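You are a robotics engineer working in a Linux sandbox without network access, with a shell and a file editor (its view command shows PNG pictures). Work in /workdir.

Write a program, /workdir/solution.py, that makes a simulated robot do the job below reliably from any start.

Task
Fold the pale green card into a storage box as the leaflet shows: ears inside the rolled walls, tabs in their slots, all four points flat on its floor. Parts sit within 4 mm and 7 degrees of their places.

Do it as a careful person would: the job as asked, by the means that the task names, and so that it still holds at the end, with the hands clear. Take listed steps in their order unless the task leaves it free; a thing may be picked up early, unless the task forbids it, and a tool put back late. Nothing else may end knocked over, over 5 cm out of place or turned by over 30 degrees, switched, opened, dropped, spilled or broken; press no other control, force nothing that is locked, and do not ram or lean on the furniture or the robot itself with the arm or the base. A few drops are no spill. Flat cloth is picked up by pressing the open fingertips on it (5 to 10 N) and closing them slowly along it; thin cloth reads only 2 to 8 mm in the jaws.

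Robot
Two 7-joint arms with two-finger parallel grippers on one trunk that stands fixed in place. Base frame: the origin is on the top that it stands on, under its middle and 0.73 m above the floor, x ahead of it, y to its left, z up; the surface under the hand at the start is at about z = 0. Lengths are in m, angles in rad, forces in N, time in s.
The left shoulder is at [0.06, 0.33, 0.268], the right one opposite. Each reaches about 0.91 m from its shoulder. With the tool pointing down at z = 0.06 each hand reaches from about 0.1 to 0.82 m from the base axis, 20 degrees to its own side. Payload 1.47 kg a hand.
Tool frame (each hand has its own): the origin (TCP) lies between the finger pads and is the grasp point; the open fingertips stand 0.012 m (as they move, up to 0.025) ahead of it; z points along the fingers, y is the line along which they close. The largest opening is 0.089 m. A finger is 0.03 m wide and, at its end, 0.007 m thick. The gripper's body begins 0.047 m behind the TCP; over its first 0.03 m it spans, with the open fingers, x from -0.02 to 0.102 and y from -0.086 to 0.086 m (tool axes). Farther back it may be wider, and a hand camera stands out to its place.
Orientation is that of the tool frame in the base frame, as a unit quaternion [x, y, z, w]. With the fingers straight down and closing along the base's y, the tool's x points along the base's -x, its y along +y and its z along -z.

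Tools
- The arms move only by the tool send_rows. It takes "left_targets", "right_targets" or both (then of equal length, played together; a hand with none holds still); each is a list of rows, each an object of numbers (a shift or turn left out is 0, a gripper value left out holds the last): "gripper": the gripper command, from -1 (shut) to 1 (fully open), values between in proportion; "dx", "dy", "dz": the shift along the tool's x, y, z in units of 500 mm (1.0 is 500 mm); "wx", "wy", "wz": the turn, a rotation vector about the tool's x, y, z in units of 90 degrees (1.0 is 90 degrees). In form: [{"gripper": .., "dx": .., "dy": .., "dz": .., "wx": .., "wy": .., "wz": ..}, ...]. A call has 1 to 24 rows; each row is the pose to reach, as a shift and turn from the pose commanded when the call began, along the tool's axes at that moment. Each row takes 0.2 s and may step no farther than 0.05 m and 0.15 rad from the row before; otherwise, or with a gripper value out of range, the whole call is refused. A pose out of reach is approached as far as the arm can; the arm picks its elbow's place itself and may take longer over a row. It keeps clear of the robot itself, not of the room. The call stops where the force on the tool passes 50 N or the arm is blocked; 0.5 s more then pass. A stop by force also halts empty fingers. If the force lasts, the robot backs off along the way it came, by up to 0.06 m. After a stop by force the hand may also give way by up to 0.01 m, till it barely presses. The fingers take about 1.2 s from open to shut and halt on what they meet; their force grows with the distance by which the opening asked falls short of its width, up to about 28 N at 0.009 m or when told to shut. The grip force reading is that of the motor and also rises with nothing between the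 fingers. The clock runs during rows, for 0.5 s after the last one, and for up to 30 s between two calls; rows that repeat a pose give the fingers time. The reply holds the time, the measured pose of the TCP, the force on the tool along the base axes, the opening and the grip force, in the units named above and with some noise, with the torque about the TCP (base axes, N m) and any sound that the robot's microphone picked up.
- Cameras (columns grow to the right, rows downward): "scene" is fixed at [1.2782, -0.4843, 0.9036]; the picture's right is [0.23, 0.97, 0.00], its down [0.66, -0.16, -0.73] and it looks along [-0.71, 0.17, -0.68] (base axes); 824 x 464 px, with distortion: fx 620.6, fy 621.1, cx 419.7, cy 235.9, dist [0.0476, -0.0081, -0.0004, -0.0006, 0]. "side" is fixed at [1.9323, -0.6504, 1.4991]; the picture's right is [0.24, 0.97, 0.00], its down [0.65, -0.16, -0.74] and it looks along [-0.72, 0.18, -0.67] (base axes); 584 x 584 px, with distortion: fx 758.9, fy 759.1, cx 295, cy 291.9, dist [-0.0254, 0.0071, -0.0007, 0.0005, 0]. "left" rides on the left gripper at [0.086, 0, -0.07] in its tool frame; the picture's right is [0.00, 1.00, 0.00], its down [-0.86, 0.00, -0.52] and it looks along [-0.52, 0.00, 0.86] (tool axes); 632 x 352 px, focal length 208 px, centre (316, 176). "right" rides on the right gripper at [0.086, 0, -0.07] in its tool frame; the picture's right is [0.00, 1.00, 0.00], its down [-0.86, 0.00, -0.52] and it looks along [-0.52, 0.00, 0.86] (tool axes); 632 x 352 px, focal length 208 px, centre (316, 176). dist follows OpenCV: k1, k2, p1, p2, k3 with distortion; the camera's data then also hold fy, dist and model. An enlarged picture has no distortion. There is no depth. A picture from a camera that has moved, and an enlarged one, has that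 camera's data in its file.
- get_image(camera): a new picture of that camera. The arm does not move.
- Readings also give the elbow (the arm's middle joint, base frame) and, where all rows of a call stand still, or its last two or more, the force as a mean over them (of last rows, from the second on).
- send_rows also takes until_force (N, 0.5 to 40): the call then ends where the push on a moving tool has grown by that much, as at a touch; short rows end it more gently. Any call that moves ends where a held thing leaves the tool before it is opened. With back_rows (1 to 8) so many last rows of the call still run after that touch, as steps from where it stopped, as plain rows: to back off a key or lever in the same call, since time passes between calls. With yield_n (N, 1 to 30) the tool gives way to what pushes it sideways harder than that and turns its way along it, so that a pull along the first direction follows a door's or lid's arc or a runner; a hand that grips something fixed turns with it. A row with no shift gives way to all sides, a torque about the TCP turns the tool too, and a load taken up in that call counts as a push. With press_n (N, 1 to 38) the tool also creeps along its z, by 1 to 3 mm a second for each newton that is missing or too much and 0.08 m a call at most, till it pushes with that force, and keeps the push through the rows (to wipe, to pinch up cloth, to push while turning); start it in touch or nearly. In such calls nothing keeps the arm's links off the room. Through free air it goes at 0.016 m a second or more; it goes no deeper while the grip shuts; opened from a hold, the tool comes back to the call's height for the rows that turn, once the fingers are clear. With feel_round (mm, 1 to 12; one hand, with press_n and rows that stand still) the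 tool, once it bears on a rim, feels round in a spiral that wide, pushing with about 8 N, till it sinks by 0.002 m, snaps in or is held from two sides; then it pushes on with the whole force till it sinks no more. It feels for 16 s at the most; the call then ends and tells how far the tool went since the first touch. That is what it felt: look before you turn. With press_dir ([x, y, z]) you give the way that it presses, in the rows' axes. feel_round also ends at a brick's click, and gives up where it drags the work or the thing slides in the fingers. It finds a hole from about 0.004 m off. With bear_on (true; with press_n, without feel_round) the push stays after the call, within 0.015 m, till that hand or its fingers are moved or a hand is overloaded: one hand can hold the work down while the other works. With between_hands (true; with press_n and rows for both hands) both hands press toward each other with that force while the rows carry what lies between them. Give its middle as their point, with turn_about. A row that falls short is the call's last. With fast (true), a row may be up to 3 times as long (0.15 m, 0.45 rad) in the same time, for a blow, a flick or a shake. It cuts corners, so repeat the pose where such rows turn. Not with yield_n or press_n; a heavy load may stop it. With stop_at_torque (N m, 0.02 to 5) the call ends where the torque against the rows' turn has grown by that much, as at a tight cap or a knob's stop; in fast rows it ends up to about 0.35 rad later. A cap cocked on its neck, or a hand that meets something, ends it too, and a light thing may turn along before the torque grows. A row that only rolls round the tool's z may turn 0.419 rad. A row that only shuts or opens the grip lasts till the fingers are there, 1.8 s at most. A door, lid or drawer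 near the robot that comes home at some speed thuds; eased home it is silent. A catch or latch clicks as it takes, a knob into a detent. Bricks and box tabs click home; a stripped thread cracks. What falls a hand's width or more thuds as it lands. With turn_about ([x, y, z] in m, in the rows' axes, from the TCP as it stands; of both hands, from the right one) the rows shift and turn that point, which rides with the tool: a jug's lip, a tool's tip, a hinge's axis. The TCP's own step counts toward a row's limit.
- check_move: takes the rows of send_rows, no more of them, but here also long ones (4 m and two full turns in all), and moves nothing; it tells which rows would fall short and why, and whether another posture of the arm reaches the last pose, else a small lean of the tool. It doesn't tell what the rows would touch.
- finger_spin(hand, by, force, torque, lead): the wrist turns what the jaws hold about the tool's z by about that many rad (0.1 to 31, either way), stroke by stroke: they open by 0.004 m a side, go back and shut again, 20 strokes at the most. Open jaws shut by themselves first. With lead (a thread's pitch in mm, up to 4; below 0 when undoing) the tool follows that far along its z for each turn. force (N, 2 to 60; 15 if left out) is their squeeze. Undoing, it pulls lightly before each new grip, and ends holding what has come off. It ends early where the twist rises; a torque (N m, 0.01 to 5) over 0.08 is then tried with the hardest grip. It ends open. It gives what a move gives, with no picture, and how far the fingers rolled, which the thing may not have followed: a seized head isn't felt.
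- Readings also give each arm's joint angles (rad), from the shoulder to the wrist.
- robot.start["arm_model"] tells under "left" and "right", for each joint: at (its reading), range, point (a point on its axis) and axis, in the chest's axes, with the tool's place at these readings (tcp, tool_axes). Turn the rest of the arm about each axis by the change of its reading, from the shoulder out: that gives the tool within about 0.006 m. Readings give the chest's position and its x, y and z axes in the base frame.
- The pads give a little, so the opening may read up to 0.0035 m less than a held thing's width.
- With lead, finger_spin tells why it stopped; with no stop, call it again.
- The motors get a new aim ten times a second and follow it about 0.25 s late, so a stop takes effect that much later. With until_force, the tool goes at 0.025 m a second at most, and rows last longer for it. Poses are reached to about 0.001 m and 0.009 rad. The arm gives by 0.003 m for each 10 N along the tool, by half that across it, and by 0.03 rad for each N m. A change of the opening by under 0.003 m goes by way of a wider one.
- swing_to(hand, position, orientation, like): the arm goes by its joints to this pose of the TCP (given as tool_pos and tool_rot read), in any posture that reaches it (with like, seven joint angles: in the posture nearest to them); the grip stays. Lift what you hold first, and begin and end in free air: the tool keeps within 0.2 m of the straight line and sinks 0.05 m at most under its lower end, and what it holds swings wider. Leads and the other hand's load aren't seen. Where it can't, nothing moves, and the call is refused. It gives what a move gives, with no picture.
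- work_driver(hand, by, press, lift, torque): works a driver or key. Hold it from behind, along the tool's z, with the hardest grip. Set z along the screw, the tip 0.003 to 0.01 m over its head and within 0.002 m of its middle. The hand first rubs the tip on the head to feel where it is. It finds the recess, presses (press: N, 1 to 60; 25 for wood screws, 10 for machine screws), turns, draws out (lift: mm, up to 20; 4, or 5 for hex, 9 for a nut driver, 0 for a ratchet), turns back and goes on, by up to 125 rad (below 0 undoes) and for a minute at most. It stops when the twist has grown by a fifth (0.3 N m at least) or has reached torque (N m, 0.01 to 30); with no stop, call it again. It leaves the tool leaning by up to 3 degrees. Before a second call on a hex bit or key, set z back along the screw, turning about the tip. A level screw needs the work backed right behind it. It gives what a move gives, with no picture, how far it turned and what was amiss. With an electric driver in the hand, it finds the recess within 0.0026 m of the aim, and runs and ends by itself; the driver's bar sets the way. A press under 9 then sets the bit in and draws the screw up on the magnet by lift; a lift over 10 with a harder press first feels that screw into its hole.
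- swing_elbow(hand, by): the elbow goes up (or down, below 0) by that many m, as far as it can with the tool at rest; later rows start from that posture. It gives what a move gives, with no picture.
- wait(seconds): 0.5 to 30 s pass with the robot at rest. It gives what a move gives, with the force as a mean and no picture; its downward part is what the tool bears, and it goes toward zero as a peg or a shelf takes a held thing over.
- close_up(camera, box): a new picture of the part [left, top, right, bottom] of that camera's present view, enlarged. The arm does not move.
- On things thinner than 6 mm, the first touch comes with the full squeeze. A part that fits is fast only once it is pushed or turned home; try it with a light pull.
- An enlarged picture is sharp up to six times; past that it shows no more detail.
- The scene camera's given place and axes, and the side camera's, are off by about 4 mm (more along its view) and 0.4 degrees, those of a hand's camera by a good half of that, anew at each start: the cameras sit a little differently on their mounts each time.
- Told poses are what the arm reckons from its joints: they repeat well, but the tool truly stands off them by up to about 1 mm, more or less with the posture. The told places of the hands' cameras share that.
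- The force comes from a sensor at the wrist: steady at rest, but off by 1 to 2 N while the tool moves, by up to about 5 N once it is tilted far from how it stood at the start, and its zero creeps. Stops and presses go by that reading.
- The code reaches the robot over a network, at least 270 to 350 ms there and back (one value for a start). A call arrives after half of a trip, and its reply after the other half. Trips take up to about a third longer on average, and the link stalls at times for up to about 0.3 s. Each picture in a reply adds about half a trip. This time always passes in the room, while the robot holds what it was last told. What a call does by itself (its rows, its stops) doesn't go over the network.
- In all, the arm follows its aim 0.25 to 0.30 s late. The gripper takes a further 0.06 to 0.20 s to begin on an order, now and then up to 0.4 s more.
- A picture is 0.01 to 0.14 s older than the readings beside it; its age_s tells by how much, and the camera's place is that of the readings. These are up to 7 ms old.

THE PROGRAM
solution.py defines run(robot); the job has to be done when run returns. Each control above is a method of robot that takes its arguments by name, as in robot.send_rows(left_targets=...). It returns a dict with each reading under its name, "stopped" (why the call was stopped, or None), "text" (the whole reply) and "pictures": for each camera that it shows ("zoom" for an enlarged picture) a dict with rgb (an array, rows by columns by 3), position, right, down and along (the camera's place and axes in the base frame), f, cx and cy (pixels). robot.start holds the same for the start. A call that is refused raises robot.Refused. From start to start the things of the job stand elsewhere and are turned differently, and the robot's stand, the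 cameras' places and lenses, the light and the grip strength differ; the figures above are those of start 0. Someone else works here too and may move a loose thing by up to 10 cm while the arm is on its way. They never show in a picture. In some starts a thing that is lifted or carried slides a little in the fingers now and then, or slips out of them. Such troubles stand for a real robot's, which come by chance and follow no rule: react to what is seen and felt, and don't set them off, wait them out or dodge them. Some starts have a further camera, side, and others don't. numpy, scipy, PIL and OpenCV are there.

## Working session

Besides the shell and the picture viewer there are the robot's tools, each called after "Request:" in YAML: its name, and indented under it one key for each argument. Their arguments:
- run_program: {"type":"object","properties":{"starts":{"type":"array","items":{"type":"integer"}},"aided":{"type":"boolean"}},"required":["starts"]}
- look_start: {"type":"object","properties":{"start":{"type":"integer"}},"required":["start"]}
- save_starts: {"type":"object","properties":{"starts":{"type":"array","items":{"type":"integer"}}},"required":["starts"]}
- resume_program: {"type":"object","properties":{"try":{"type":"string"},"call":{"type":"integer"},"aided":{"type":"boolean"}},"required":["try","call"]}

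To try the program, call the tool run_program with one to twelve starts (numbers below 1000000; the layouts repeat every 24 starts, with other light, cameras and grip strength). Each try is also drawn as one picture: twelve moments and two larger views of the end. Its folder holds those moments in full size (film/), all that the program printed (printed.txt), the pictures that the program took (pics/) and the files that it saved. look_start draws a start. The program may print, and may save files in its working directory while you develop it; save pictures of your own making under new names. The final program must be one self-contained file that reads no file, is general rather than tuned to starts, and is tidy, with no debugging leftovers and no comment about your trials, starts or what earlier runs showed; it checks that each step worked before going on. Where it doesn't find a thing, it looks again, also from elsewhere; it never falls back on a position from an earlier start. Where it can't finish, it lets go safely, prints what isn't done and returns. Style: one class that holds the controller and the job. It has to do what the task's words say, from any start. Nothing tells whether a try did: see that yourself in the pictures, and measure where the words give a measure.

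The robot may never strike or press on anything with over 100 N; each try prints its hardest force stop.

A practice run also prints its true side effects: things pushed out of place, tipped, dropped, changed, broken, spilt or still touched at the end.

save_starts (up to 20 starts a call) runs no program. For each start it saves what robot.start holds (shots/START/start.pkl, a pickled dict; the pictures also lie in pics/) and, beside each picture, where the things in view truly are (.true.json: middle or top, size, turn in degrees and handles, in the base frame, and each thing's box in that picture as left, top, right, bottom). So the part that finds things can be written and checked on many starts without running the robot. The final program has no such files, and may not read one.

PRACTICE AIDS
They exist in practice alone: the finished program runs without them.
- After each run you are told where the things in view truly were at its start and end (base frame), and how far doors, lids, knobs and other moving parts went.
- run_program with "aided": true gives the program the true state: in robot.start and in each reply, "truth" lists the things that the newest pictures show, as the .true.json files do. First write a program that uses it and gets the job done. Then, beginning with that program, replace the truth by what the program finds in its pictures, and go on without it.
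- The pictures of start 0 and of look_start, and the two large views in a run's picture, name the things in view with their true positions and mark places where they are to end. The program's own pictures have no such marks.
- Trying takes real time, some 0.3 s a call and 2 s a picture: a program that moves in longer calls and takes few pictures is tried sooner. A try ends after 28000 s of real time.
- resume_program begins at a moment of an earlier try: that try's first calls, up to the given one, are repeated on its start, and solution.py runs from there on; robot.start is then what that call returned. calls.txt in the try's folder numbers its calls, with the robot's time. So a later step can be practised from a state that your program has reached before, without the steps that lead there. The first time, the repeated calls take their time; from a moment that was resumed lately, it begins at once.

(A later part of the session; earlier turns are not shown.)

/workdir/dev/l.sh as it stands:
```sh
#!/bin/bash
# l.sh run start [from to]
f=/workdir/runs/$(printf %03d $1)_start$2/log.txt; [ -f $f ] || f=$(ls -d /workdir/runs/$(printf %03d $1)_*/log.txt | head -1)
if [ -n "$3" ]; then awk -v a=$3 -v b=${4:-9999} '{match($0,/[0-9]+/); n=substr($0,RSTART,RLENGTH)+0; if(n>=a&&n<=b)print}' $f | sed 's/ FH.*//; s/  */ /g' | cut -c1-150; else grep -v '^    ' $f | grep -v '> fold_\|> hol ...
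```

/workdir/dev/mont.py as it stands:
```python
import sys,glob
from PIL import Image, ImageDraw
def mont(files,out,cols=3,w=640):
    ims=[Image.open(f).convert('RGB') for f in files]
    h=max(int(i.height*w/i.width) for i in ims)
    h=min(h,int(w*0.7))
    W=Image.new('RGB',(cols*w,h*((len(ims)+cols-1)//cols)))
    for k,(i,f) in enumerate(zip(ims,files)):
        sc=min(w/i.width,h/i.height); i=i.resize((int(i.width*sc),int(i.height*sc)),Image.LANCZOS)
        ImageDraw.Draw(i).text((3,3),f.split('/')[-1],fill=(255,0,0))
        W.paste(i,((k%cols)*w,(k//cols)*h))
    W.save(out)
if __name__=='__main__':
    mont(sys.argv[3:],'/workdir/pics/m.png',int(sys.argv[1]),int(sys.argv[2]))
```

Request:
run_program:
  starts: [0,17,2,1,16,4]
  aided: true

```text
start 0: the program ran to its end; ended at 367 s after 174 calls; force stops 0; side effects: storage left is still touched; storage left rim is still touched; storage left inner is still touched; storage left point is still touched; picture: runs/053_start0/film.png
truly, at the start (base frame, m): pale green storage box middle [0.513, -0.325, 0.01], turned -179.0 degrees; storage box leaflet middle [0.342, -0.506, 0.142], turned 136.0 degrees; pale green storage box right point middle [0.339, -0.33, 0.01], turned to -0.0 degrees (shut -90.0, open 0.0); pale green storage box front point middle [0.509, -0.152, 0.01], turned to -0.0 degrees (shut -90.0, open 0.0); pale green storage box right inner wall middle [0.379, -0.329, 0.01], turned to -0.0 degrees (shut 90.0, open 0.0); pale green storage box front inner wall middle [0.51, -0.192, 0.01], turned to -0.0 degrees (shut 90.0, open 0.0); pale green storage box right rim middle [0.406, -0.328, 0.01], turned to -0.0 degrees (shut 90.0, open 0.0); pale green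 storage box right far ear middle [0.436, -0.399, 0.01], turned to -0.0 degrees (shut 90.0, open 0.0); pale green storage box front rim middle [0.51, -0.218, 0.01], turned to -0.0 degrees (shut 90.0, open 0.0); pale green storage box right wall middle [0.433, -0.328, 0.01], turned to -0.0 degrees (shut 90.0, open 0.0); storage box board middle [0.456, -0.385, 0.005], turned 136.0 degrees; pale green storage box front wall middle [0.511, -0.245, 0.01], turned to -0.0 degrees (shut 90.0, open 0.0); pale green storage box right near ear middle [0.432, -0.256, 0.01], turned to -0.0 degrees (shut 90.0, open 0.0); pale green storage box left far ear middle [0.591, -0.251, 0.01], turned to -0.0 degrees (shut 90.0, open 0.0); pale green storage box back wall middle [0.515, -0.406, 0.01], turned to -0.0 degrees (shut 90.0, open 0.0); pale green storage box back rim middle [0.516, -0.433, 0.01], turned to -0.0 degrees (shut 90.0, open 0.0)
truly, at the end (base frame, m): pale green storage box middle [0.391, -0.248, 0.216], turned -134.0 degrees; pale green storage box left inner wall middle [0.406, -0.232, 0.316], turned to 87.0 degrees (shut 90.0, open 0.0); pale green storage box left rim middle [0.422, -0.215, 0.311], turned to 7.4 degrees (shut 90.0, open 0.0); pale green storage box left point middle [0.39, -0.249, 0.336], turned to -82.4 degrees (shut -90.0, open 0.0); pale green storage box left wall middle [0.418, -0.219, 0.284], turned to 24.4 degrees (shut 90.0, open 0.0); pale green storage box left far ear middle [0.365, -0.195, 0.287], turned to 84.3 degrees (shut 90.0, open 0.0); pale green storage box left near ear middle [0.445, -0.271, 0.288], turned to 82.2 degrees (shut 90.0, open 0.0); pale green storage box front point middle [0.265, -0.128, 0.216], turned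 to -0.0 degrees (shut -90.0, open 0.0); pale green storage box front wall middle [0.333, -0.192, 0.216], turned to 0.3 degrees (shut 90.0, open 0.0); pale green storage box back wall middle [0.449, -0.303, 0.216], turned to 0.0 degrees (shut 90.0, open 0.0); pale green storage box front rim middle [0.313, -0.174, 0.216], turned to -0.0 degrees (shut 90.0, open 0.0); pale green storage box back rim middle [0.469, -0.322, 0.216], turned to -0.1 degrees (shut 90.0, open 0.0); pale green storage box front inner wall middle [0.294, -0.155, 0.216], turned to -0.0 degrees (shut 90.0, open 0.0); pale green storage box back inner wall middle [0.488, -0.34, 0.216], turned to -0.1 degrees (shut 90.0, open 0.0); pale green storage box right wall middle [0.357, -0.283, 0.152], turned to 0.9 degrees (shut 90.0, open 0.0); pale green storage box right near ear middle [0.306, -0.233, 0.153], turned to 0.1 degrees (shut 90.0, open 0.0)
truly, parts that move: pale green storage box right point turns from -90 (shut) to 0 (open) degrees: -0 at the start, -0 to -0 on the way, 0 at the end; pale green storage box front point turns from -90 (shut) to 0 (open) degrees: -0 at the start, -0 to -0 on the way, -0 at the end; pale green storage box right inner wall turns from 90 (shut) to 0 (open) degrees: -0 at the start, -0 to -0 on the way, -0 at the end; pale green storage box front inner wall turns from 90 (shut) to 0 (open) degrees: -0 at the start, -0 to -0 on the way, -0 at the end; pale green storage box right rim turns from 90 (shut) to 0 (open) degrees: -0 at the start, -0 to -0 on the way, -0 at the end; pale green storage box right far ear turns from 90 (shut) to 0 (open) degrees: -0 at the start, -0 to 0.1 on the way, 0 at the end; pale green storage box front rim turns from 90 (shut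) to 0 (open) degrees: -0 at the start, -0 to -0 on the way, -0 at the end; pale green storage box right wall turns from 90 (shut) to 0 (open) degrees: -0 at the start, -0.1 to 2.4 on the way, 0.9 at the end
{'early': 1, 'far': 0}
depth 6.6 strut 50.7 [ 1.5 -1.4 11.4]
seat False 11.7 [-8.9 -1.9 24.6] False
seat False 1.6 [-2.3 -2.3 10.9] False
[173] !! look: the card was not found again
[173] !! fold_flap: the card was not found again
GAVE UP
END 174 l:24,7,87,-82,82,84 tilt 53 [50.  0.  0.  0.]

start 17: the program ran to its end; ended at 352 s after 167 calls; force stops 0; side effects: none; picture: runs/053_start17/film.png
truly, at the start (base frame, m): pale green storage box middle [0.567, -0.343, 0.01], turned 179.0 degrees; storage box leaflet middle [0.389, -0.516, 0.142], turned 134.0 degrees; pale green storage box front point middle [0.57, -0.17, 0.01], turned to -0.0 degrees (shut -90.0, open 0.0); pale green storage box right far ear middle [0.487, -0.414, 0.01], turned to -0.0 degrees (shut 90.0, open 0.0); pale green storage box right point middle [0.393, -0.341, 0.01], turned to -0.0 degrees (shut -90.0, open 0.0); pale green storage box right inner wall middle [0.434, -0.341, 0.01], turned to -0.0 degrees (shut 90.0, open 0.0); pale green storage box front inner wall middle [0.569, -0.21, 0.01], turned to -0.0 degrees (shut 90.0, open 0.0); storage box board middle [0.508, -0.401, 0.005], turned 134.0 degrees; pale green storage box right rim middle [0.46, -0.342, 0.01], turned to -0.0 degrees (shut 90.0, open 0.0); pale green storage box back point middle [0.564, -0.517, 0.01], turned to -0.0 degrees (shut -90.0, open 0.0); pale green storage box front rim middle [0.569, -0.236, 0.01], turned to -0.0 degrees (shut 90.0, open 0.0); pale green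 storage box back inner wall middle [0.565, -0.477, 0.01], turned to -0.0 degrees (shut 90.0, open 0.0); pale green storage box right wall middle [0.487, -0.342, 0.01], turned to -0.0 degrees (shut 90.0, open 0.0); pale green storage box back rim middle [0.566, -0.451, 0.01], turned to -0.0 degrees (shut 90.0, open 0.0); pale green storage box right near ear middle [0.489, -0.27, 0.01], turned to -0.0 degrees (shut 90.0, open 0.0); pale green storage box back wall middle [0.566, -0.424, 0.01], turned to -0.0 degrees (shut 90.0, open 0.0)
truly, at the end (base frame, m): pale green storage box middle [0.471, -0.245, 0.01], turned 178.0 degrees; pale green storage box left point middle [0.543, -0.247, 0.086], turned to -57.6 degrees (shut -90.0, open 0.0); pale green storage box left inner wall middle [0.554, -0.247, 0.052], turned to 12.5 degrees (shut 90.0, open 0.0); pale green storage box left near ear middle [0.539, -0.302, 0.037], turned to 83.6 degrees (shut 90.0, open 0.0); pale green storage box left far ear middle [0.542, -0.192, 0.037], turned to 83.8 degrees (shut 90.0, open 0.0); pale green storage box left rim middle [0.57, -0.248, 0.032], turned to 94.4 degrees (shut 90.0, open 0.0); pale green storage box left wall middle [0.549, -0.247, 0.02], turned to 23.5 degrees (shut 90.0, open 0.0); pale green storage box right wall middle [0.391, -0.243, 0.01], turned to 0.5 degrees (shut 90.0, open 0.0); pale green storage box back wall middle [0.469, -0.325, 0.01], turned to 0.4 degrees (shut 90.0, open 0.0); pale green storage box front wall middle [0.473, -0.165, 0.01], turned to 0.2 degrees (shut 90.0, open 0.0); pale green storage box right rim middle [0.363, -0.242, 0.01], turned to 0.1 degrees (shut 90.0, open 0.0); pale green storage box right far ear middle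 [0.389, -0.315, 0.011], turned to 0.9 degrees (shut 90.0, open 0.0); pale green storage box right near ear middle [0.393, -0.171, 0.01], turned to 0.0 degrees (shut 90.0, open 0.0); pale green storage box back rim middle [0.468, -0.353, 0.01], turned to 0.1 degrees (shut 90.0, open 0.0); pale green storage box front rim middle [0.473, -0.138, 0.01], turned to -0.0 degrees (shut 90.0, open 0.0); pale green storage box right inner wall middle [0.337, -0.242, 0.011], turned to 0.0 degrees (shut 90.0, open 0.0)
truly, parts that move: pale green storage box front point turns from -90 (shut) to 0 (open) degrees: -0 at the start, -0 to -0 on the way, -0 at the end; pale green storage box right far ear turns from 90 (shut) to 0 (open) degrees: -0 at the start, -0 to 0.9 on the way, 0.9 at the end; pale green storage box right point turns from -90 (shut) to 0 (open) degrees: -0 at the start, -0 to -0 on the way, 0 at the end; pale green storage box right inner wall turns from 90 (shut) to 0 (open) degrees: -0 at the start, -0 to -0 on the way, 0 at the end; pale green storage box front inner wall turns from 90 (shut) to 0 (open) degrees: -0 at the start, -0 to -0 on the way, -0 at the end; pale green storage box right rim turns from 90 (shut) to 0 (open) degrees: -0 at the start, -0 to 0.1 on the way, 0.1 at the end; pale green storage box back point turns from -90 (shut) to 0 (open) degrees: -0 at the start, -0 to -0 on the way, -0 at the end; pale green storage box front rim turns from 90 (shut) to 0 (open) degrees: -0 at the start, -0 to -0 on the way, -0 at the end
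{'early': 0, 'far': 0}
depth 8.5 strut 51.9 [ 2.   0.1 11.1]
seat False 0.5 [-0.3  1.3 10.2] False
seat False 3.2 [-5.9  0.5 13.2] False
[166] !! fold_flap: the tab did not click
GAVE UP
END 167 l:24,94,12,-58,84,84 [50.  0.  0.  0.]

start 2: the program ran to its end; ended at 634 s after 292 calls; force stops 0; side effects: none; picture: runs/053_start2/film.png
truly, at the start (base frame, m): pale green storage box middle [0.512, -0.332, 0.01], turned 178.0 degrees; storage box leaflet middle [0.331, -0.502, 0.142], turned 133.0 degrees; pale green storage box right far ear middle [0.431, -0.401, 0.01], turned to -0.0 degrees (shut 90.0, open 0.0); pale green storage box back rim middle [0.509, -0.439, 0.01], turned to -0.0 degrees (shut 90.0, open 0.0); pale green storage box back inner wall middle [0.508, -0.465, 0.01], turned to -0.0 degrees (shut 90.0, open 0.0); storage box board middle [0.452, -0.388, 0.005], turned 133.0 degrees; pale green storage box back wall middle [0.51, -0.412, 0.01], turned to -0.0 degrees (shut 90.0, open 0.0); pale green storage box back point middle [0.507, -0.505, 0.01], turned to -0.0 degrees (shut -90.0, open 0.0); pale green storage box right wall middle [0.432, -0.329, 0.01], turned to -0.0 degrees (shut 90.0, open 0.0); pale green storage box right rim middle [0.405, -0.328, 0.01], turned to -0.0 degrees (shut 90.0, open 0.0); pale green storage box right inner wall middle [0.378, -0.328, 0.01], turned to -0.0 degrees (shut 90.0, open 0.0); pale green storage box right point middle [0.338, -0.327, 0.01], turned to -0.0 degrees (shut -90.0, open 0.0); pale green storage box left near ear middle [0.589, -0.406, 0.01], turned to -0.0 degrees (shut 90.0, open 0.0); pale green storage box front point middle [0.517, -0.158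, 0.01], turned to -0.0 degrees (shut -90.0, open 0.0); pale green storage box right near ear middle [0.435, -0.257, 0.01], turned to -0.0 degrees (shut 90.0, open 0.0); pale green storage box left wall middle [0.592, -0.334, 0.01], turned to -0.0 degrees (shut 90.0, open 0.0)
truly, at the end (base frame, m): pale green storage box middle [0.439, -0.235, 0.01], turned -5.0 degrees; pale green storage box right point middle [0.457, -0.236, 0.068], turned to -56.0 degrees (shut -90.0, open 0.0); pale green storage box right inner wall middle [0.49, -0.239, 0.055], turned to 24.9 degrees (shut 90.0, open 0.0); pale green storage box left rim middle [0.38, -0.23, 0.06], turned to 100.2 degrees (shut 90.0, open 0.0); pale green storage box right rim middle [0.516, -0.241, 0.054], turned to 96.2 degrees (shut 90.0, open 0.0); pale green storage box right near ear middle [0.484, -0.294, 0.041], turned to 83.1 degrees (shut 90.0, open 0.0); pale green storage box right far ear middle [0.493, -0.184, 0.041], turned to 82.0 degrees (shut 90.0, open 0.0); pale green storage box left inner wall middle [0.386, -0.231, 0.036], turned to 79.1 degrees (shut 90.0, open 0.0); pale green storage box left wall middle [0.381, -0.23, 0.035], turned to 83.1 degrees (shut 90.0, open 0.0); pale green storage box left far ear middle [0.395, -0.286, 0.037], turned to 83.5 degrees (shut 90.0, open 0.0); pale green storage box left near ear middle [0.404, -0.177, 0.037], turned to 82.5 degrees (shut 90.0, open 0.0); pale green storage box right wall middle [0.506, -0.24, 0.032], turned to 60.0 degrees (shut 90.0, open 0.0); pale green storage box left point middle [0.405, -0.232, 0.012], turned to -82.1 degrees (shut -90.0, open 0.0); pale green storage box front wall middle [0.432, -0.315, 0.01],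 turned to 0.1 degrees (shut 90.0, open 0.0); pale green storage box back wall middle [0.445, -0.155, 0.01], turned to 0.2 degrees (shut 90.0, open 0.0); pale green storage box front rim middle [0.43, -0.342, 0.01], turned to -0.0 degrees (shut 90.0, open 0.0)
truly, parts that move: pale green storage box right far ear turns from 90 (shut) to 0 (open) degrees: -0 at the start, -0 to 144.1 on the way, 82 at the end; pale green storage box back rim turns from 90 (shut) to 0 (open) degrees: -0 at the start, -0.1 to -0 on the way, -0.1 at the end; pale green storage box back inner wall turns from 90 (shut) to 0 (open) degrees: -0 at the start, -0 to -0 on the way, -0 at the end; pale green storage box back wall turns from 90 (shut) to 0 (open) degrees: -0 at the start, -0 to 0.4 on the way, 0.2 at the end; pale green storage box back point turns from -90 (shut) to 0 (open) degrees: -0 at the start, -0 to -0 on the way, -0 at the end; pale green storage box right wall turns from 90 (shut) to 0 (open) degrees: -0 at the start, -0.3 to 88 on the way, 60 at the end; pale green storage box right rim turns from 90 (shut) to 0 (open) degrees: -0 at the start, -0.1 to 157.6 on the way, 96.2 at the end; pale green storage box right inner wall turns from 90 (shut) to 0 (open) degrees: -0 at the start, -0 to 42.8 on the way, 24.9 at the end
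{'early': 1, 'far': 1}
depth 7.1 strut 52.4 [ 2.1 -0.1 12.3]
seat False 5.5 [-5.4 -0.4 14.3] False
seat True 3.6 [-7.9 -0.1 13.9] True
depth 8.1 strut 52.8 [ 1.3 -0.9 11.9]
seat False 10.0 [-5.4 -0.9 19. ] False
seat False 10.5 [-12.2  -0.6  23.9] False
[291] !! fold_flap: the tab did not click
GAVE UP
END 292 l:83,100,79,-82,82,84 r:60,96,25,-56,83,82 [88.  0. 50.  0.]

start 1: the program ran to its end; ended at 723 s after 347 calls; force stops 0; side effects: none; picture: runs/053_start1/film.png
truly, at the start (base frame, m): pale green storage box middle [0.385, 0.436, 0.01], turned -91.0 degrees; pale green storage box left wall middle [0.386, 0.516, 0.01], turned to -0.0 degrees (shut 90.0, open 0.0); pale green storage box left rim middle [0.386, 0.543, 0.01], turned to -0.0 degrees (shut 90.0, open 0.0); pale green storage box left near ear middle [0.458, 0.514, 0.01], turned to -0.0 degrees (shut 90.0, open 0.0); pale green storage box left inner wall middle [0.387, 0.569, 0.01], turned to -0.0 degrees (shut 90.0, open 0.0); pale green storage box back wall middle [0.465, 0.435, 0.01], turned to -0.0 degrees (shut 90.0, open 0.0); pale green storage box left far ear middle [0.314, 0.516, 0.01], turned to -0.0 degrees (shut 90.0, open 0.0); pale green storage box back rim middle [0.492, 0.434, 0.01], turned to -0.0 degrees (shut 90.0, open 0.0); pale green storage box left point middle [0.387, 0.61, 0.01], turned to -0.0 degrees (shut -90.0, open 0.0); pale green storage box front wall middle [0.305, 0.437, 0.01], turned to -0.0 degrees (shut 90.0, open 0.0); pale green storage box back inner wall middle [0.519, 0.434, 0.01], turned to -0.0 degrees (shut 90.0, open 0.0); storage box board middle [0.442, 0.377, 0.005], turned -136.0 degrees; pale green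 storage box front rim middle [0.277, 0.437, 0.01], turned to -0.0 degrees (shut 90.0, open 0.0); pale green storage box right wall middle [0.384, 0.356, 0.01], turned to -0.0 degrees (shut 90.0, open 0.0); pale green storage box right far ear middle [0.456, 0.355, 0.01], turned to -0.0 degrees (shut 90.0, open 0.0); pale green storage box front inner wall middle [0.251, 0.438, 0.01], turned to -0.0 degrees (shut 90.0, open 0.0)
truly, at the end (base frame, m): pale green storage box middle [0.323, 0.291, 0.01], turned 169.0 degrees; pale green storage box left rim middle [0.378, 0.281, 0.06], turned to 92.1 degrees (shut 90.0, open 0.0); pale green storage box right rim middle [0.266, 0.302, 0.06], turned to 96.6 degrees (shut 90.0, open 0.0); pale green storage box front point middle [0.345, 0.409, 0.085], turned to -58.7 degrees (shut -90.0, open 0.0); pale green storage box left inner wall middle [0.374, 0.282, 0.036], turned to 87.1 degrees (shut 90.0, open 0.0); pale green storage box right inner wall middle [0.271, 0.301, 0.036], turned to 82.6 degrees (shut 90.0, open 0.0); pale green storage box left wall middle [0.379, 0.281, 0.035], turned to 85.8 degrees (shut 90.0, open 0.0); pale green storage box right wall middle [0.266, 0.302, 0.035], turned to 84.1 degrees (shut 90.0, open 0.0); pale green storage box right near ear middle [0.295, 0.353, 0.036], turned to 82.7 degrees (shut 90.0, open 0.0); pale green storage box right far ear middle [0.275, 0.245, 0.036], turned to 83.4 degrees (shut 90.0, open 0.0); pale green storage box front inner wall middle [0.342, 0.394, 0.053], turned to 10.4 degrees (shut 90.0, open 0.0); pale green storage box left near ear middle [0.35, 0.23, 0.036], turned to 82.1 degrees (shut 90.0, open 0.0); pale green storage box left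 far ear middle [0.372, 0.343, 0.036], turned to 67.4 degrees (shut 90.0, open 0.0); pale green storage box left point middle [0.356, 0.285, 0.012], turned to -84.2 degrees (shut -90.0, open 0.0); pale green storage box right point middle [0.29, 0.298, 0.012], turned to -82.8 degrees (shut -90.0, open 0.0); pale green storage box back point middle [0.29, 0.121, 0.01], turned to 0.0 degrees (shut -90.0, open 0.0)
truly, parts that move: pale green storage box left wall turns from 90 (shut) to 0 (open) degrees: -0 at the start, -0.3 to 92.2 on the way, 85.8 at the end; pale green storage box left rim turns from 90 (shut) to 0 (open) degrees: -0 at the start, -0.1 to 95.2 on the way, 92.1 at the end; pale green storage box left near ear turns from 90 (shut) to 0 (open) degrees: -0 at the start, -0 to 145.2 on the way, 82.1 at the end; pale green storage box left inner wall turns from 90 (shut) to 0 (open) degrees: -0 at the start, -0 to 99.8 on the way, 87.1 at the end; pale green storage box back wall turns from 90 (shut) to 0 (open) degrees: -0 at the start, -0 to 0.7 on the way, 0.7 at the end; pale green storage box left far ear turns from 90 (shut) to 0 (open) degrees: -0 at the start, -0 to 147.2 on the way, 67.4 at the end; pale green storage box back rim turns from 90 (shut) to 0 (open) degrees: -0 at the start, -0.1 to -0 on the way, -0 at the end; pale green storage box left point turns from -90 (shut) to 0 (open) degrees: -0 at the start, -122.2 to 89.8 on the way, -84.2 at the end
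{'early': 1, 'far': 0}
depth 7.3 strut 49.6 [-2.   0.8 11.2]
seat True 4.7 [-1.9 -4.1 12. ] True
depth 5.8 strut 49.7 [-3.1  1.2 11.4]
seat True 3.7 [ 0.2 -5.5 10.2] True
depth 4.3 strut 51.5 [-4.2  3.9 12. ]
seat False -1.8 [-2.8 -0.4 10.3] False
seat False 5.0 [-0.8 -1.2 10.2] False
[346] !! fold_flap: the tab did not click
GAVE UP
END 347 l:86,92,87,-84,82,67 r:84,97,83,-83,83,83 f:?,?,10,-59 [88. 50. 88.  0.]

start 16: the program ran to its end; ended at 603 s after 277 calls; force stops 0; side effects: none; picture: runs/053_start16/film.png
truly, at the start (base frame, m): pale green storage box middle [0.326, 0.427, 0.01], turned 4.0 degrees; pale green storage box right far ear middle [0.4, 0.504, 0.01], turned to -0.0 degrees (shut 90.0, open 0.0); pale green storage box back wall middle [0.32, 0.507, 0.01], turned to -0.0 degrees (shut 90.0, open 0.0); pale green storage box back rim middle [0.318, 0.534, 0.01], turned to -0.0 degrees (shut 90.0, open 0.0); pale green storage box right wall middle [0.406, 0.433, 0.01], turned to -0.0 degrees (shut 90.0, open 0.0); pale green storage box right rim middle [0.433, 0.435, 0.01], turned to 0.0 degrees (shut 90.0, open 0.0); pale green storage box back inner wall middle [0.316, 0.56, 0.01], turned to 0.0 degrees (shut 90.0, open 0.0); pale green storage box right inner wall middle [0.459, 0.437, 0.01], turned to 0.0 degrees (shut 90.0, open 0.0); pale green storage box back point middle [0.313, 0.6, 0.01], turned to -0.0 degrees (shut -90.0, open 0.0); storage box leaflet middle [0.583, 0.271, 0.142], turned -133.0 degrees; pale green storage box right point middle [0.499, 0.44, 0.01], turned to -0.0 degrees (shut -90.0, open 0.0); pale green storage box left near ear middle [0.241, 0.493, 0.01], turned to -0.0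 degrees (shut 90.0, open 0.0); pale green storage box right near ear middle [0.41, 0.361, 0.01], turned to -0.0 degrees (shut 90.0, open 0.0); storage box board middle [0.461, 0.385, 0.005], turned -133.0 degrees; pale green storage box left wall middle [0.246, 0.421, 0.01], turned to -0.0 degrees (shut 90.0, open 0.0); pale green storage box front wall middle [0.332, 0.347, 0.01], turned to -0.0 degrees (shut 90.0, open 0.0)
truly, at the end (base frame, m): pale green storage box middle [0.373, 0.407, 0.01], turned -87.0 degrees; pale green storage box left point middle [0.37, 0.444, 0.084], turned to -50.7 degrees (shut -90.0, open 0.0); pale green storage box left inner wall middle [0.369, 0.47, 0.059], turned to 12.7 degrees (shut 90.0, open 0.0); pale green storage box right rim middle [0.376, 0.347, 0.059], turned to 102.4 degrees (shut 90.0, open 0.0); pale green storage box left rim middle [0.368, 0.494, 0.048], turned to 96.5 degrees (shut 90.0, open 0.0); pale green storage box left far ear middle [0.315, 0.461, 0.041], turned to 83.5 degrees (shut 90.0, open 0.0); pale green storage box left near ear middle [0.424, 0.467, 0.041], turned to 82.8 degrees (shut 90.0, open 0.0); pale green storage box right inner wall middle [0.376, 0.353, 0.036], turned to 76.9 degrees (shut 90.0, open 0.0); pale green storage box right near ear middle [0.32, 0.364, 0.037], turned to 82.6 degrees (shut 90.0, open 0.0); pale green storage box right wall middle [0.376, 0.348, 0.035], turned to 81.1 degrees (shut 90.0, open 0.0); pale green storage box right far ear middle [0.429, 0.37, 0.037], turned to 84.0 degrees (shut 90.0, open 0.0); pale green storage box left wall middle [0.369, 0.479, 0.028], turned to 47.4 degrees (shut 90.0, open 0.0); pale green storage box right point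 middle [0.374, 0.373, 0.012], turned to -80.1 degrees (shut -90.0, open 0.0); pale green storage box front wall middle [0.292, 0.402, 0.01], turned to 0.2 degrees (shut 90.0, open 0.0); pale green storage box back wall middle [0.453, 0.411, 0.01], turned to 0.2 degrees (shut 90.0, open 0.0); pale green storage box front rim middle [0.265, 0.401, 0.01], turned to -0.0 degrees (shut 90.0, open 0.0)
truly, parts that move: pale green storage box right far ear turns from 90 (shut) to 0 (open) degrees: -0 at the start, -0 to 147.3 on the way, 84 at the end; pale green storage box back wall turns from 90 (shut) to 0 (open) degrees: -0 at the start, -0 to 0.5 on the way, 0.2 at the end; pale green storage box back rim turns from 90 (shut) to 0 (open) degrees: -0 at the start, -0 to -0 on the way, -0 at the end; pale green storage box right wall turns from 90 (shut) to 0 (open) degrees: -0 at the start, -0.4 to 89.4 on the way, 81.1 at the end; pale green storage box right rim turns from 90 (shut) to 0 (open) degrees: 0 at the start, -0.1 to 142.9 on the way, 102.4 at the end; pale green storage box back inner wall turns from 90 (shut) to 0 (open) degrees: 0 at the start, 0 to 0 on the way, -0 at the end; pale green storage box right inner wall turns from 90 (shut) to 0 (open) degrees: 0 at the start, 0 to 85.5 on the way, 76.9 at the end; pale green storage box back point turns from -90 (shut) to 0 (open) degrees: -0 at the start, -0 to -0 on the way, -0 at the end
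{'early': 0, 'far': 1}
depth 11.6 strut 52.9 [-6.5  1.1 17.4]
seat True 3.7 [-3.  -1.1 10.7] True
depth 10.8 strut 52.9 [-6.1  1.5 16.7]
seat False 11.0 [ -8.7 -14.9  30.5] False
seat False 11.4 [ -9.3 -13.3  30.3] False
[276] !! fold_flap: the tab did not click
GAVE UP
END 277 l:47,96,13,-51,83,84 r:81,102,77,-80,83,84 [88.  0. 50.  0.]

start 4: the program ran to its end; ended at 568 s after 253 calls; force stops 0; side effects: none; picture: runs/053_start4/film.png
truly, at the start (base frame, m): pale green storage box middle [0.4, 0.457, 0.01], turned -93.0 degrees; pale green storage box right near ear middle [0.324, 0.382, 0.01], turned to -0.0 degrees (shut 90.0, open 0.0); pale green storage box right wall middle [0.395, 0.377, 0.01], turned to -0.0 degrees (shut 90.0, open 0.0); pale green storage box front wall middle [0.32, 0.462, 0.01], turned to -0.0 degrees (shut 90.0, open 0.0); pale green storage box right rim middle [0.394, 0.35, 0.01], turned to -0.0 degrees (shut 90.0, open 0.0); pale green storage box front rim middle [0.293, 0.464, 0.01], turned to -0.0 degrees (shut 90.0, open 0.0); pale green storage box right inner wall middle [0.392, 0.324, 0.01], turned to -0.0 degrees (shut 90.0, open 0.0); pale green storage box front inner wall middle [0.266, 0.465, 0.01], turned to -0.0 degrees (shut 90.0, open 0.0); storage box leaflet middle [0.565, 0.272, 0.142], turned -138.0 degrees; storage box board middle [0.455, 0.396, 0.005], turned -138.0 degrees; pale green storage box right far ear middle [0.467, 0.374, 0.01], turned to -0.0 degrees (shut 90.0, open 0.0); pale green storage box right point middle [0.39, 0.284, 0.01], turned to -0.0 degrees (shut -90.0, open 0.0); pale green storage box front point middle [0.227, 0.468, 0.01], turned to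 -0.0 degrees (shut -90.0, open 0.0); pale green storage box left far ear middle [0.333, 0.541, 0.01], turned to -0.0 degrees (shut 90.0, open 0.0); pale green storage box back wall middle [0.48, 0.453, 0.01], turned to -0.0 degrees (shut 90.0, open 0.0); pale green storage box left wall middle [0.405, 0.537, 0.01], turned to -0.0 degrees (shut 90.0, open 0.0)
truly, at the end (base frame, m): pale green storage box middle [0.362, 0.443, 0.01], turned 177.0 degrees; pale green storage box right far ear middle [0.305, 0.391, 0.041], turned to 84.3 degrees (shut 90.0, open 0.0); pale green storage box right rim middle [0.279, 0.447, 0.05], turned to 123.6 degrees (shut 90.0, open 0.0); pale green storage box right inner wall middle [0.296, 0.446, 0.031], turned to 55.5 degrees (shut 90.0, open 0.0); pale green storage box right wall middle [0.292, 0.446, 0.03], turned to 52.7 degrees (shut 90.0, open 0.0); pale green storage box right point middle [0.327, 0.445, 0.015], turned to -59.1 degrees (shut -90.0, open 0.0); pale green storage box back wall middle [0.358, 0.363, 0.01], turned to 0.1 degrees (shut 90.0, open 0.0); pale green storage box left near ear middle [0.395, 0.385, 0.035], turned to 81.9 degrees (shut 90.0, open 0.0); pale green storage box right near ear middle [0.31, 0.501, 0.041], turned to 81.2 degrees (shut 90.0, open 0.0); pale green storage box back rim middle [0.356, 0.335, 0.01], turned to -0.0 degrees (shut 90.0, open 0.0); pale green storage box left point middle [0.395, 0.441, 0.012], turned to -87.5 degrees (shut -90.0, open 0.0); pale green storage box left rim middle [0.415, 0.44, 0.06], turned to 91.9 degrees (shut 90.0, open 0.0); pale green storage box left inner wall middle [0.412, 0.44, 0.036], turned to 87.3 degrees (shut 90.0, open 0.0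); pale green storage box left wall middle [0.417, 0.44, 0.035], turned to 88.8 degrees (shut 90.0, open 0.0); pale green storage box back inner wall middle [0.355, 0.309, 0.01], turned to -0.0 degrees (shut 90.0, open 0.0); pale green storage box left far ear middle [0.401, 0.496, 0.035], turned to 83.3 degrees (shut 90.0, open 0.0)
truly, parts that move: pale green storage box right near ear turns from 90 (shut) to 0 (open) degrees: -0 at the start, -0 to 141.9 on the way, 81.2 at the end; pale green storage box right wall turns from 90 (shut) to 0 (open) degrees: -0 at the start, -0.3 to 86.1 on the way, 52.7 at the end; pale green storage box front wall turns from 90 (shut) to 0 (open) degrees: -0 at the start, -0 to 0.5 on the way, 0.1 at the end; pale green storage box right rim turns from 90 (shut) to 0 (open) degrees: -0 at the start, -0.1 to 123.6 on the way, 123.6 at the end; pale green storage box front rim turns from 90 (shut) to 0 (open) degrees: -0 at the start, -0 to 0.1 on the way, 0 at the end; pale green storage box right inner wall turns from 90 (shut) to 0 (open) degrees: -0 at the start, -0 to 57.9 on the way, 55.5 at the end; pale green storage box front inner wall turns from 90 (shut) to 0 (open) degrees: -0 at the start, -0 to -0 on the way, 0 at the end; pale green storage box right far ear turns from 90 (shut) to 0 (open) degrees: -0 at the start, -0 to 147.2 on the way, 84.3 at the end
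{'early': 0, 'far': 0}
depth 9.9 strut 49.0 [-2.5  0.6 11.3]
seat True 3.8 [-3.1 -2.8 10.5] True
depth 10.7 strut 51.3 [-2.   2.2 12.3]
seat True 10.3 [ -5.2 -11.3  28. ] True
[252] !! hold: the right hand felt nothing under it
[252] !! fold_flap: the right hand felt nothing under it
GAVE UP
END 253 l:89,92,87,-88,82,83 r:53,124,56,-59,81,84 [88.  0. 88.  0.]
```

```bash
cd /workdir; for k in 0 17 2 1 16 4; do echo == $k; grep -E 'snap|depth|seat|click|look|leant|held' runs/053_start$k/log.txt | sed 's/  */ /g; s/card \[.*err//; s/snap //' | awk '/> pinch|snap|depth/{p=1} 1' | sed -E 's/,8[0-9],8[0-9]( |$)/ /g' | cut -c1-90 | awk '{k=$0; sub(/^ *\[[0-9]+\] /,"",k); if(k!=last)print; last=k}' | tr '\n' ';' ; echo; done
```

```text
== 0
[25 t59] look q[0.97]  [-0.2 -0. -0.1] ; [67] l:0,0,0,0 ; [72] l:0,0,0,0,82,90;[77 t175] look q[0.95]  [-0.4 -0.2 -0.1] l:0,0,?,? ;[85 t190] look q[0.94]  [-0.4 -0.4 -0.1] l:0,0,?,? ; [109] l:3,46,16,25 ; [111] l:0,56,30,4 ;depth 6.6 strut 50.7 [ 1.5 -1.4 11.4]; [116] l:56,43,36,-50 ; [118] l:44,?,24,-52 ;[125 t275] look q[0.93]  [-0.2 0.1 -0.1] l:44,30,24,-52 ; [127] l:44,30,24,-52 ; [133] l:45,49,34,-140 tilt 1; [135] l:45,53,28,-136 tilt 4; [137] l:46,54,27,-133 tilt 6;seat False 11.7 [-8.9 -1.9 24.6] False; [139] l:46,54,27,-133 tilt 6; [141] l:49,31,26,-68 ;[145 t313] look q[0.93]  [-0.6 -0.1 -0. ] l:44,30,25,-67 ; [147] l:44,30,25,-67 ; [153] l:21,63,91,-83 tilt 4; [155] l:21,55,98,-83 tilt 4; [157] l:21,53,102,-83 tilt 5;seat False 1.6 [-2.3 -2.3 10.9] False; [161] l:15,52,104,-83 ; [163] l:38,29,85,-82 r:1,?,?,?,0,0 tilt 19;[173] !! look: the card was not found again; [174] fail l:24,7,87,-82 tilt 53;
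== 17
[24 t58] look q[0.97]  [-0.6 0.1 0.1] ; [68] l:0,0,0,0 ; [73] l:0,0,0,0,84,90;[78 t176] look q[0.97]  [-0.4 0.4 0.1] l:0,0,?,? ;[86 t191] look q[0.95]  [-0.6 0.1 0.1] l:0,?,?,? ; [107] l:3,46,16,25 ; [109] l:0,61,25,4 ;depth 8.5 strut 51.9 [ 2. 0.1 11.1]; [113] l:55,61,19,-49 ; [115] l:44,?,12,-51 ;[122 t270] look q[0.94]  [-0.7 0.3 -0. ] l:44,41,12,-51 ; [124] l:44,41,12,-51 ; [130] l:23,93,19,-123 tilt 1; [132] l:19,96,18,-119 tilt 2; [134] l:12,100,20,-113 tilt 1;seat False 0.5 [-0.3 1.3 10.2] False; [138] l:10,105,15,-113 tilt 1; [140] l:31,62,12,-65 ;[144 t310] look q[0.92]  [-0.5 0.3 0. ] l:32,62,12,-64 ; [146] l:32,62,12,-64 ; [152] l:1,156,24,-77 tilt 1; [154] l:1,156,24,-86 tilt 1; [156] l:2,156,25,-92 tilt 1;seat False 3.2 [-5.9 0.5 13.2] False; [160] l:4,155,25,-91 tilt 3; [162] l:27,100,13,-57 ;[166 t350] look q[0.94]  [-0.8 0.3 -0.1] l:24,94,12,-58 ;[166] !! fold_flap: the tab did not click; [167] fail l:24,94,12,-58 ;
== 2
[25 t61] look q[0.95]  [-0.3 1.2 0.2] ; [68] l:0,0,0,0 ; [73] l:0,0,0,0,90,84;[78 t180] look q[0.96]  [-0.9 0.7 0.2] l:0,0,0,? ;[86 t194] look q[0.96]  [-0.6 0.9 0.2] l:0,?,?,? ; [107] l:2,56,8,24 ; [109] l:0,70,14,6 ;depth 7.1 strut 52.4 [ 2.1 -0.1 12.3]; [112] l:55,69,10,-48 ; [114] l:43,?,8,-50 ;[121 t273] look q[0.96]  [-0.7 0.8 0.2] l:43,52,8,-50 ; [123] l:43,52,8,-50 ; [129] l:86,142,15,-60 ; [131] l:88,107,54,-67 ; [133] l:88,98,66,-70 ;seat False 5.5 [-5.4 -0.4 14.3] False; [135] l:89,97,67,-70 ; [137] l:51,84,39,-57 ;[141 t311] look q[0.94]  [-1. 1.1 0.3] l:51,84,39,-57 ; [143] l:51,84,39,-57 ; [149] l:61,118,58,-57 ; <150> heard: click; [151] l:74,108,72,-74 ; [153] l:87,98,84,-88 ;seat True 3.6 [-7.9 -0.1 13.9] True; [155] l:87,98,84,-89 ; [157] l:87,98,84,-88 ;[161 t348] look q[0.96]  [-0.6 0.9 0.2] l:87,98,84,-88 ; [164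] l:87,98,84,-88 ; [171] l:88,98,84,-92 ;[176 t387] look q[0.96]  [-0.1 0.9 0.3] l:87,98,84,-89 ;[184 t402] look q[0.87]  [0. 0.9 0.2] l:86,98,81,-85 ; [237] l:84,101,78,-83 r:1,62,4,24 ; [239] l:84,101,78,-83 r:0,80,7,4 ;depth 8.1 strut 52.8 [ 1.3 -0.9 11.9]; [243] l:84,100,79,-82 r:57,73,5,-50 ; [245] l:84,100,79,-83 r:57,59,3,-50,?,82;[251 t558] look q[0.89]  [-0.5 0. 0.2] l:83,100,79,-82 r:57,59,3,-51 ; [253] l:?,100,79,-82 r:57,59,3,-51 ; [259] l:83,100,79,-82 r:54,158,14,-51 ; [261] l:83,100,79,-82 r:52,158,15,-51 ; [263] l:83,100,79,-82 r:54,150,23,-51 ;seat False 10.0 [-5.4 -0.9 19. ] False; [265] l:83,100,79,-82 r:54,149,24,-51 ; [267] l:83,100,79,-82 r:55,96,16,-51 ;[271 t596] look q[0.86]  [-0.4 0.4 0. ] l:83,100,79,-82 r:55,96,16,-51 ; [273] l:?,100,79,-82 r:55,96,16,-51 ; [279] l:83,100,79,-82 r:52,151,22,-50 ; [281] l:83,100,79,-82 r:59,131,43,-51 ; [283] l:83,100,79,-82 r:57,135,40,-51 ;seat False 10.5 [-12.2 -0.6 23.9] False; [285] l:83,100,79,-82 r:57,134,40,-51 ; [287] l:83,100,79,-82 r:60,96,25,-56 ;[291 t633] look q[0.85]  [-0.5 0.3 0.2] l:83,100,79,-82 r:60,96,25,-56 ;[291] !! fold_flap: the tab did not click; [292] fail l:83,100,79,-82 r:60,96,25,-56 ;
== 1
[25 t60] look q[0.9]  [0.2 0.3 0. ] ; [81] l:3,46,15,26 ; [83] l:0,30,61,0 ;depth 7.3 strut 49.6 [-2. 0.8 11.2]; [88] l:56,34,45,-49 ; [90] l:44,?,37,-52 ;[97 t215] look q[0.94]  [0.3 0.2 0.1] l:44,28,37,-52 ; [99] l:44,28,37,-52 ; [105] l:92,90,72,-71 ; [107] l:86,88,82,-74 ; <108> heard: click; [109] l:89,82,100,-89 ;seat True 4.7 [-1.9 -4.1 12. ] True; [111] l:89,82,100,-89 ; [113] l:89,82,97,-86 ;[117 t252] look q[0.96]  [ 0.3 0.3 -0. ] l:89,82,97,-86 ; [119] l:89,82,97,-86 ; [126] l:89,82,100,-89 ;[132 t287] look q[0.97]  [0.4 0.6 0. ] l:89,82,97,-86 ; [134] l:89,82,97,-86 ; [139] l:89,82,99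,-89 ;[144 t308] look q[0.96]  [ 0.4 0.7 -0. ] l:89,82,97,-87 ;[152 t323] look q[0.9]  [0.2 0.5 0. ] l:86,92,87,-85 ; [205] l:86,95,84,-85 r:2,47,14,26 ; [207] l:86,95,84,-84 r:0,25,66,0 ;depth 5.8 strut 49.7 [-3.1 1.2 11.4]; [210] l:85,95,84,-84 r:56,37,43,-51 ; [212] l:86,95,84,-85 r:56,29,32,-53,?,84 tilt 1;[218 t471] look q[0.95]  [0.4 0.1 0.1] l:85,95,84,-83 r:56,29,32,-53 ; [220] l:?,95,84,-83 r:56,29,32,-53 ; <224> heard: click; [226] l:84,95,84,-83 r:58,111,70,-58 ; <227> stopped in row 6 (left hand): the held thing left the tool; the commanded pose is n; <228> stopped in row 3 (left hand): the held thing left the tool; the commanded pose is n; [229] l:84,95,84,-83 r:87,98,82,-87 ; [231] l:84,95,84,-83 r:87,99,81,-87 ;seat True 3.7 [ 0.2 -5.5 10.2] True; <232> stopped in row 8 (left hand): the held thing left the tool; the commanded pose is n; [234] l:84,95,84,-83 r:89,96,84,-89 ;[240 t509] look q[0.94]  [0.3 0.1 0.2] l:84,95,84,-83 r:89,96,84,-89 ; [242] l:84,95,84,-83 r:89,96,84,-89 ; [248] l:88,95,87,-90 r:89,96,84,-88 tilt 1;[253 t538] look q[0.98]  [ 0.4 0.4 -0.1] l:88,92,87,-87 r:89,96,84,-88 ;[261 t552] look q[0.84]  [-0.3 1.4 -0. ] l:88,92,87,-87 r:88,96,83,-88 tilt 3; [284] l:?,92,?,? r:86,96,83,-85 f:6,40,15,30 tilt 1; [286] l:?,92,?,? r:86,96,83,-84 f:0,67,15,9;depth 4.3 strut 51.5 [-4.2 3.9 12. ]; [289] l:?,92,87,? r:84,96,83,-83 f:53,64,15,-46; [291] l:88,92,87,-86,82,? r:84,96,83,-83 f:?,?,10,-51 tilt 2;[297 t628] look q[1.0]  [ 0.1 -0.7 -0.4] l:88,92,87,? r:84,97,83,-83 f:41,44,10,-51; [299] l:88,92,87,-86,?,84 r:84,97,83,-83 f:41,44,10,-51; [305] l:88,92,87,-86,?,84 r:84,97,83,-83,83,? f:7,99,15,-102 tilt 2; [307] l:88,92,87,-86,?,84 r:84,97,83,-83,83,? f:6,92,16,-99 tilt 2; [309] l:88,92,87,-86,?,84 r:84,97,83,-83,83,? f:4,91,18,-99 tilt 2;seat False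 -1.8 [-2.8 -0.4 10.3] False; [313] l:88,92,87,-86,?,84 r:84,97,83,-83,83,? f:1,93,18,-100 tilt 2; [315] l:88,92,87,-86,?,84 r:84,97,83,-83,83,? f:22,55,11,-58;[322 t675] look q[0.54, 0.96, 0.99]  [-0.2 -0.3 0.4] l:88,92,87,-86 r:84,97,83,-83 f:?,55,; [325] l:88,92,87,-86,?,84 r:84,97,83,-83,83,? f:22,55,11,-58; [331] l:86,92,87,-84,?,67 r:84,97,83,-83,83,? f:12,106,17,-90 tilt 12; [333] l:86,92,87,-84,?,67 r:84,97,83,-83,83,? f:12,103,16,-91 tilt 12; [335] l:86,92,87,-84,?,67 r:84,97,83,-83,83,? f:12,102,16,-91 tilt 12;seat False 5.0 [-0.8 -1.2 10.2] False; [337] l:86,92,87,-84,?,67 r:84,97,83,-83,83,? f:12,102,16,-91 tilt 12; [339] l:86,92,87,-84,?,67 r:84,97,83,-83,83,? f:17,61,10,-59;[346 t722] look q[0.55, 1.0, 0.89]  [-1.1 0.8 1.1] l:86,92,87,-84,82,67 r:84,97,83,-83 f:?;[346] !! fold_flap: the tab did not click; [347] fail l:86,92,87,-84,82,67 r:84,97,83,-83 f:?,?,10,-59;
== 16
[25 t61] look q[0.97]  [-0.6 -1.4 0.1] ; [66] r:0,0,0,0 ; [72] r:0,0,0,0,90,84;[77 t180] look q[0.97]  [-0.6 -0.9 0.1] r:0,0,0,? ;[85 t195] look q[0.94]  [-0.5 -1.1 0.1] r:0,?,?,? ; [103] r:1,58,7,24 ; [105] r:0,72,16,2 ;depth 11.6 strut 52.9 [-6.5 1.1 17.4]; [108] r:56,70,10,-49 ; [110] r:44,?,7,-50 ;[117 t268] look q[0.96]  [-0.7 -1.1 0.1] r:44,53,7,-50 ; [119] r:44,53,7,-50 ; [125] r:86,143,14,-60 ; [127] r:88,94,72,-71 ; <128> heard: click | stopped in row 8 (left hand): the held thing left the tool; the comm; [129] r:89,96,84,-89 ;seat True 3.7 [-3. -1.1 10.7] True; [133] r:89,97,84,-89 ; [135] r:88,97,83,-88 ;[139 t309] look q[0.97]  [-0.6 -1.1 0.2] r:88,97,83,-88 ; [141] r:88,97,83,-88 ; [147] r:89,96,85,-91 ;[153 t343] look q[0.99]  [-0.3 -0.8 0.1] r:88,96,85,-90 ; [155] r:88,96,85,-90 ; [160] r:89,96,85,-90 ;[165 t365] look q[0.95]  [-0.8 -0.9 0.2] r:88,96,85,-90 ;[173 t380] look q[0.84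]  [-0.6 -1. 0.2] r:87,98,81,-86 tilt 1; [223] l:0,62,3,24 r:85,100,79,-84 ; [225] l:0,79,8,3 r:85,100,79,-84 ;depth 10.8 strut 52.9 [-6.1 1.5 16.7]; [228] l:56,74,5,-50 r:82,102,77,-82 ; [230] l:56,59,3,-51,?,84 r:83,102,77,-82 ;[236 t527] look q[0.59, 0.59]  [-0.1 -1.2 0.3] l:56,59,3,-51 r:82,102,77,-80 ; [238] l:56,59,3,-51 r:?,102,77,-80 ; [244] l:55,158,14,-51 r:81,102,77,-80 ; [246] l:54,158,14,-51 r:81,102,77,-80 ;seat False 11.0 [ -8.7 -14.9 30.5] False; [250] l:54,158,14,-51 r:81,102,77,-80 ; [252] l:52,97,12,-51 r:81,102,77,-80 ;[256 t564] look q[0.57, 0.57]  [ 0.2 -1.1 0.3] l:52,97,12,-51 r:81,102,77,-80 ; [258] l:52,97,12,-51 r:?,102,77,-80 ; [264] l:49,157,16,-51 r:81,102,77,-80 ;seat False 11.4 [ -9.3 -13.3 30.3] False; [270] l:48,157,16,-51 r:81,102,77,-80 ; [272] l:47,96,13,-51 r:81,102,77,-80 ;[276 t601] look q[0.58, 0.58]  [-0.2 -1.1 0.1] l:47,96,13,-51 r:81,102,77,-80 ;[276] !! fold_flap: the tab did not click; [277] fail l:47,96,13,-51 r:81,102,77,-80 ;
== 4
[25 t64] look q[0.92]  [ 1.4 -0.2 -0.2] ; [78] l:2,46,15,26 ; [80] l:0,27,64,0 ;depth 9.9 strut 49.0 [-2.5 0.6 11.3]; [85] l:56,33,48,-51 ; [87] l:44,?,39,-52 ;[94 t221] look q[0.94]  [ 0.9 -0.5 -0.2] l:44,28,39,-52 ; [96] l:44,28,39,-52 ; [102] l:92,82,84,-75 ; [104] l:86,87,85,-75 ; <105> heard: click; [106] l:88,96,86,-89 ;seat True 3.8 [-3.1 -2.8 10.5] True; [108] l:88,96,86,-89 ; [110] l:88,94,85,-87 ;[114 t259] look q[0.95]  [ 1.1 -0.5 -0.2] l:88,94,85,-87 ; [116] l:88,94,85,-87 ; [123] l:89,94,88,-90 ;[129 t296] look q[0.95]  [ 1.3 -0.1 -0.3] l:89,92,88,-88 ; [131] l:89,92,88,-88 ; [136] l:89,92,90,-90 ;[141 t318] look q[0.95]  [ 1.3 -0.1 -0.3] l:89,90,89,-88 ;[149 t334] look q[0.88]  [ 1.1 -0.2 -0.2] l:87,92,87,-86 ; [202] l:86,94,85,-85 r:3,47,14,25 ; [204] l:86,94,85,-85 r:0,38,51,2 ;depth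 10.7 strut 51.3 [-2. 2.2 12.3]; [207] l:86,94,85,-85 r:57,42,38,-51 ; [209] l:87,94,85,-85 r:?,33,28,-51 ;[215 t486] look q[0.92]  [ 1.3 -0.8 -0.1] l:86,94,85,-84 r:56,32,27,-52 ; [217] l:?,94,85,-84 r:56,32,27,-52 ; <221> heard: click; [223] l:86,94,85,-84 r:52,123,58,-58 tilt 1; [225] l:86,94,85,-84 r:52,123,58,-59 tilt 2;seat True 10.3 [ -5.2 -11.3 28. ] True; [229] l:86,94,85,-84 r:52,123,58,-59 tilt 1; [231] l:86,94,85,-84 r:53,124,56,-59 ;[235 t524] look q[0.23, 0.68]  [ 1.4 -0.5 -0.1] l:86,94,85,-84 r:53,124,56,-59 ; [237] l:86,94,85,-84 r:53,124,56,-59 ; [243] l:89,94,88,-90 r:53,?,56,-59 ;[248 t555] look q[0.8]  [ 1. -0.7 -0.2] l:89,92,87,-88 r:53,124,56,-59 ; [253] fail l:89,92,87,-88 r:53,124,56,-59 ;
```

```bash
cd /workdir && dev/l.sh 53 4 205 232; ls runs/053_start4/pics | grep -E 'zoom.png|left.png' | tail -22 | tr '\n' ' '
```

```text
 [206] l tip [48.6 -0.6 90.7] err [-0.1 -0.5 0.5] F [-0.6 -0.8 0. ] o 2.1
 [207] snap l:86,94,85,-85,82,83 r:57,42,38,-51,81,84
 [208] l tip [ 49.3 0.6 161.8] err [ 0.4 0.7 -0.2] F [-0.2 0.4 -0.4] o 49.7
 [209] snap l:87,94,85,-85,82,83 r:?,33,28,-51,81,84
 [210] r tip [-53.4 14.9 84.3] err [ -3.2 1.6 -15. ] F [ 1. 0.5 -0.2] o 0.0
 [211] r tip [-406.2 130.5 165.8] err [0.7 0.4 1.3] F [0.2 0.3 0.2] o 0.0
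 [212] r tip [-407.5 130.1 164.4] err [-0.6 -0.1 -0.1] F [ 0.3 -0.1 0.4] o 0.0
 [213] l tip [ 0.5 0.6 191.2] err [0.7 0.5 0.2] F [0.3 0.3 0. ] o 0.0
 [214] l tip [ 0.3 -0.6 191.1] err [ 0.3 -0.5 0.1] F [0.2 0.5 0.3] o 0.0
[215 t486] look q[0.92] card [ 34.4 -97.7 44.4] err [ 1.3 -0.8 -0.1] l:86,94,85,-84,82,83 r:56,32,27,-52,81,84
[215] > roll_flap [2]
 [216] l tip [169.4 0.3 149.9] err [ 0.3 0.3 -0. ] F [-0.3 0.1 -0.1] o 87.9
 [217] snap l:?,94,85,-84,82,83 r:56,32,27,-52,81,84
 [218] l tip [168.7 -0.7 150.9] err [-0.3 -0.7 1. ] F [ 0.3 0. -0.1] o 87.9
 [219] l tip [114.9 0. 80.5] err [-0.2 0. 0.6] F [-0. 0.3 0.2] o 87.9
 [220] l tip [58.1 0.2 37.6] err [-0.4 0.2 0.7] F [-0. 0.2 0.5] o 87.9
 <221> heard: click
 [222] l tip [46.1 -0.8 10.2] err [-1.5 -0.8 9. ] F [-6.3 7.2 25.2] o 28.1
 [223] snap l:86,94,85,-84,82,83 r:52,123,58,-58,81,84 tilt 1
 [224] l tip [46.7 -1.7 10.1] err [-3.2 -1.6 8.9] F [-10.7 5.3 25.4] o 28.1
 [225] snap l:86,94,85,-84,82,83 r:52,123,58,-59,81,84 tilt 2
 [226] l tip [47.8 -2. 10.3] err [-4. -2.1 10.4] F [-11.6 4.5 28. ] o 28.1
 [227] snap l:86,94,85,-84,82,83 r:52,123,58,-59,81,84 tilt 2
 [228] l tip [49. -2.3 10.2] err [-3. -2.2 10.3] F [-9.9 3.6 27.1] o 28.1
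 [229] snap l:86,94,85,-84,82,83 r:52,123,58,-59,81,84 tilt 1
 [230] l tip [57. 1.1 99.7] err [-0.6 1.2 -0.2] F [-0.3 0.5 -0.2] o 44.7
 [231] snap l:86,94,85,-84,82,83 r:53,124,56,-59,81,84
 [232] l tip [ 56.8 0.5 137.5] err [-0.8 0.5 0. ] F [0.4 0.3 0.3] o 44.7
160_left.png 162_zoom.png 167_zoom.png 173_left.png 182_left.png 220_left.png 240_zoom.png 243_zoom.png 246_zoom.png 248_zoom.png 254_left.png 257_zoom.png 263_zoom.png 265_zoom.png 267_zoom.png 269_zoom.png 272_zoom.png 276_left.png 278_zoom.png 284_zoom.png 290_left.png 295_zoom.png 
```

```bash
cd /workdir && python dev/mont.py 2 780 runs/053_start4/pics/{246_zoom,248_zoom,254_left,263_zoom,272_zoom,276_left}.png
```

```text
(no output)
```

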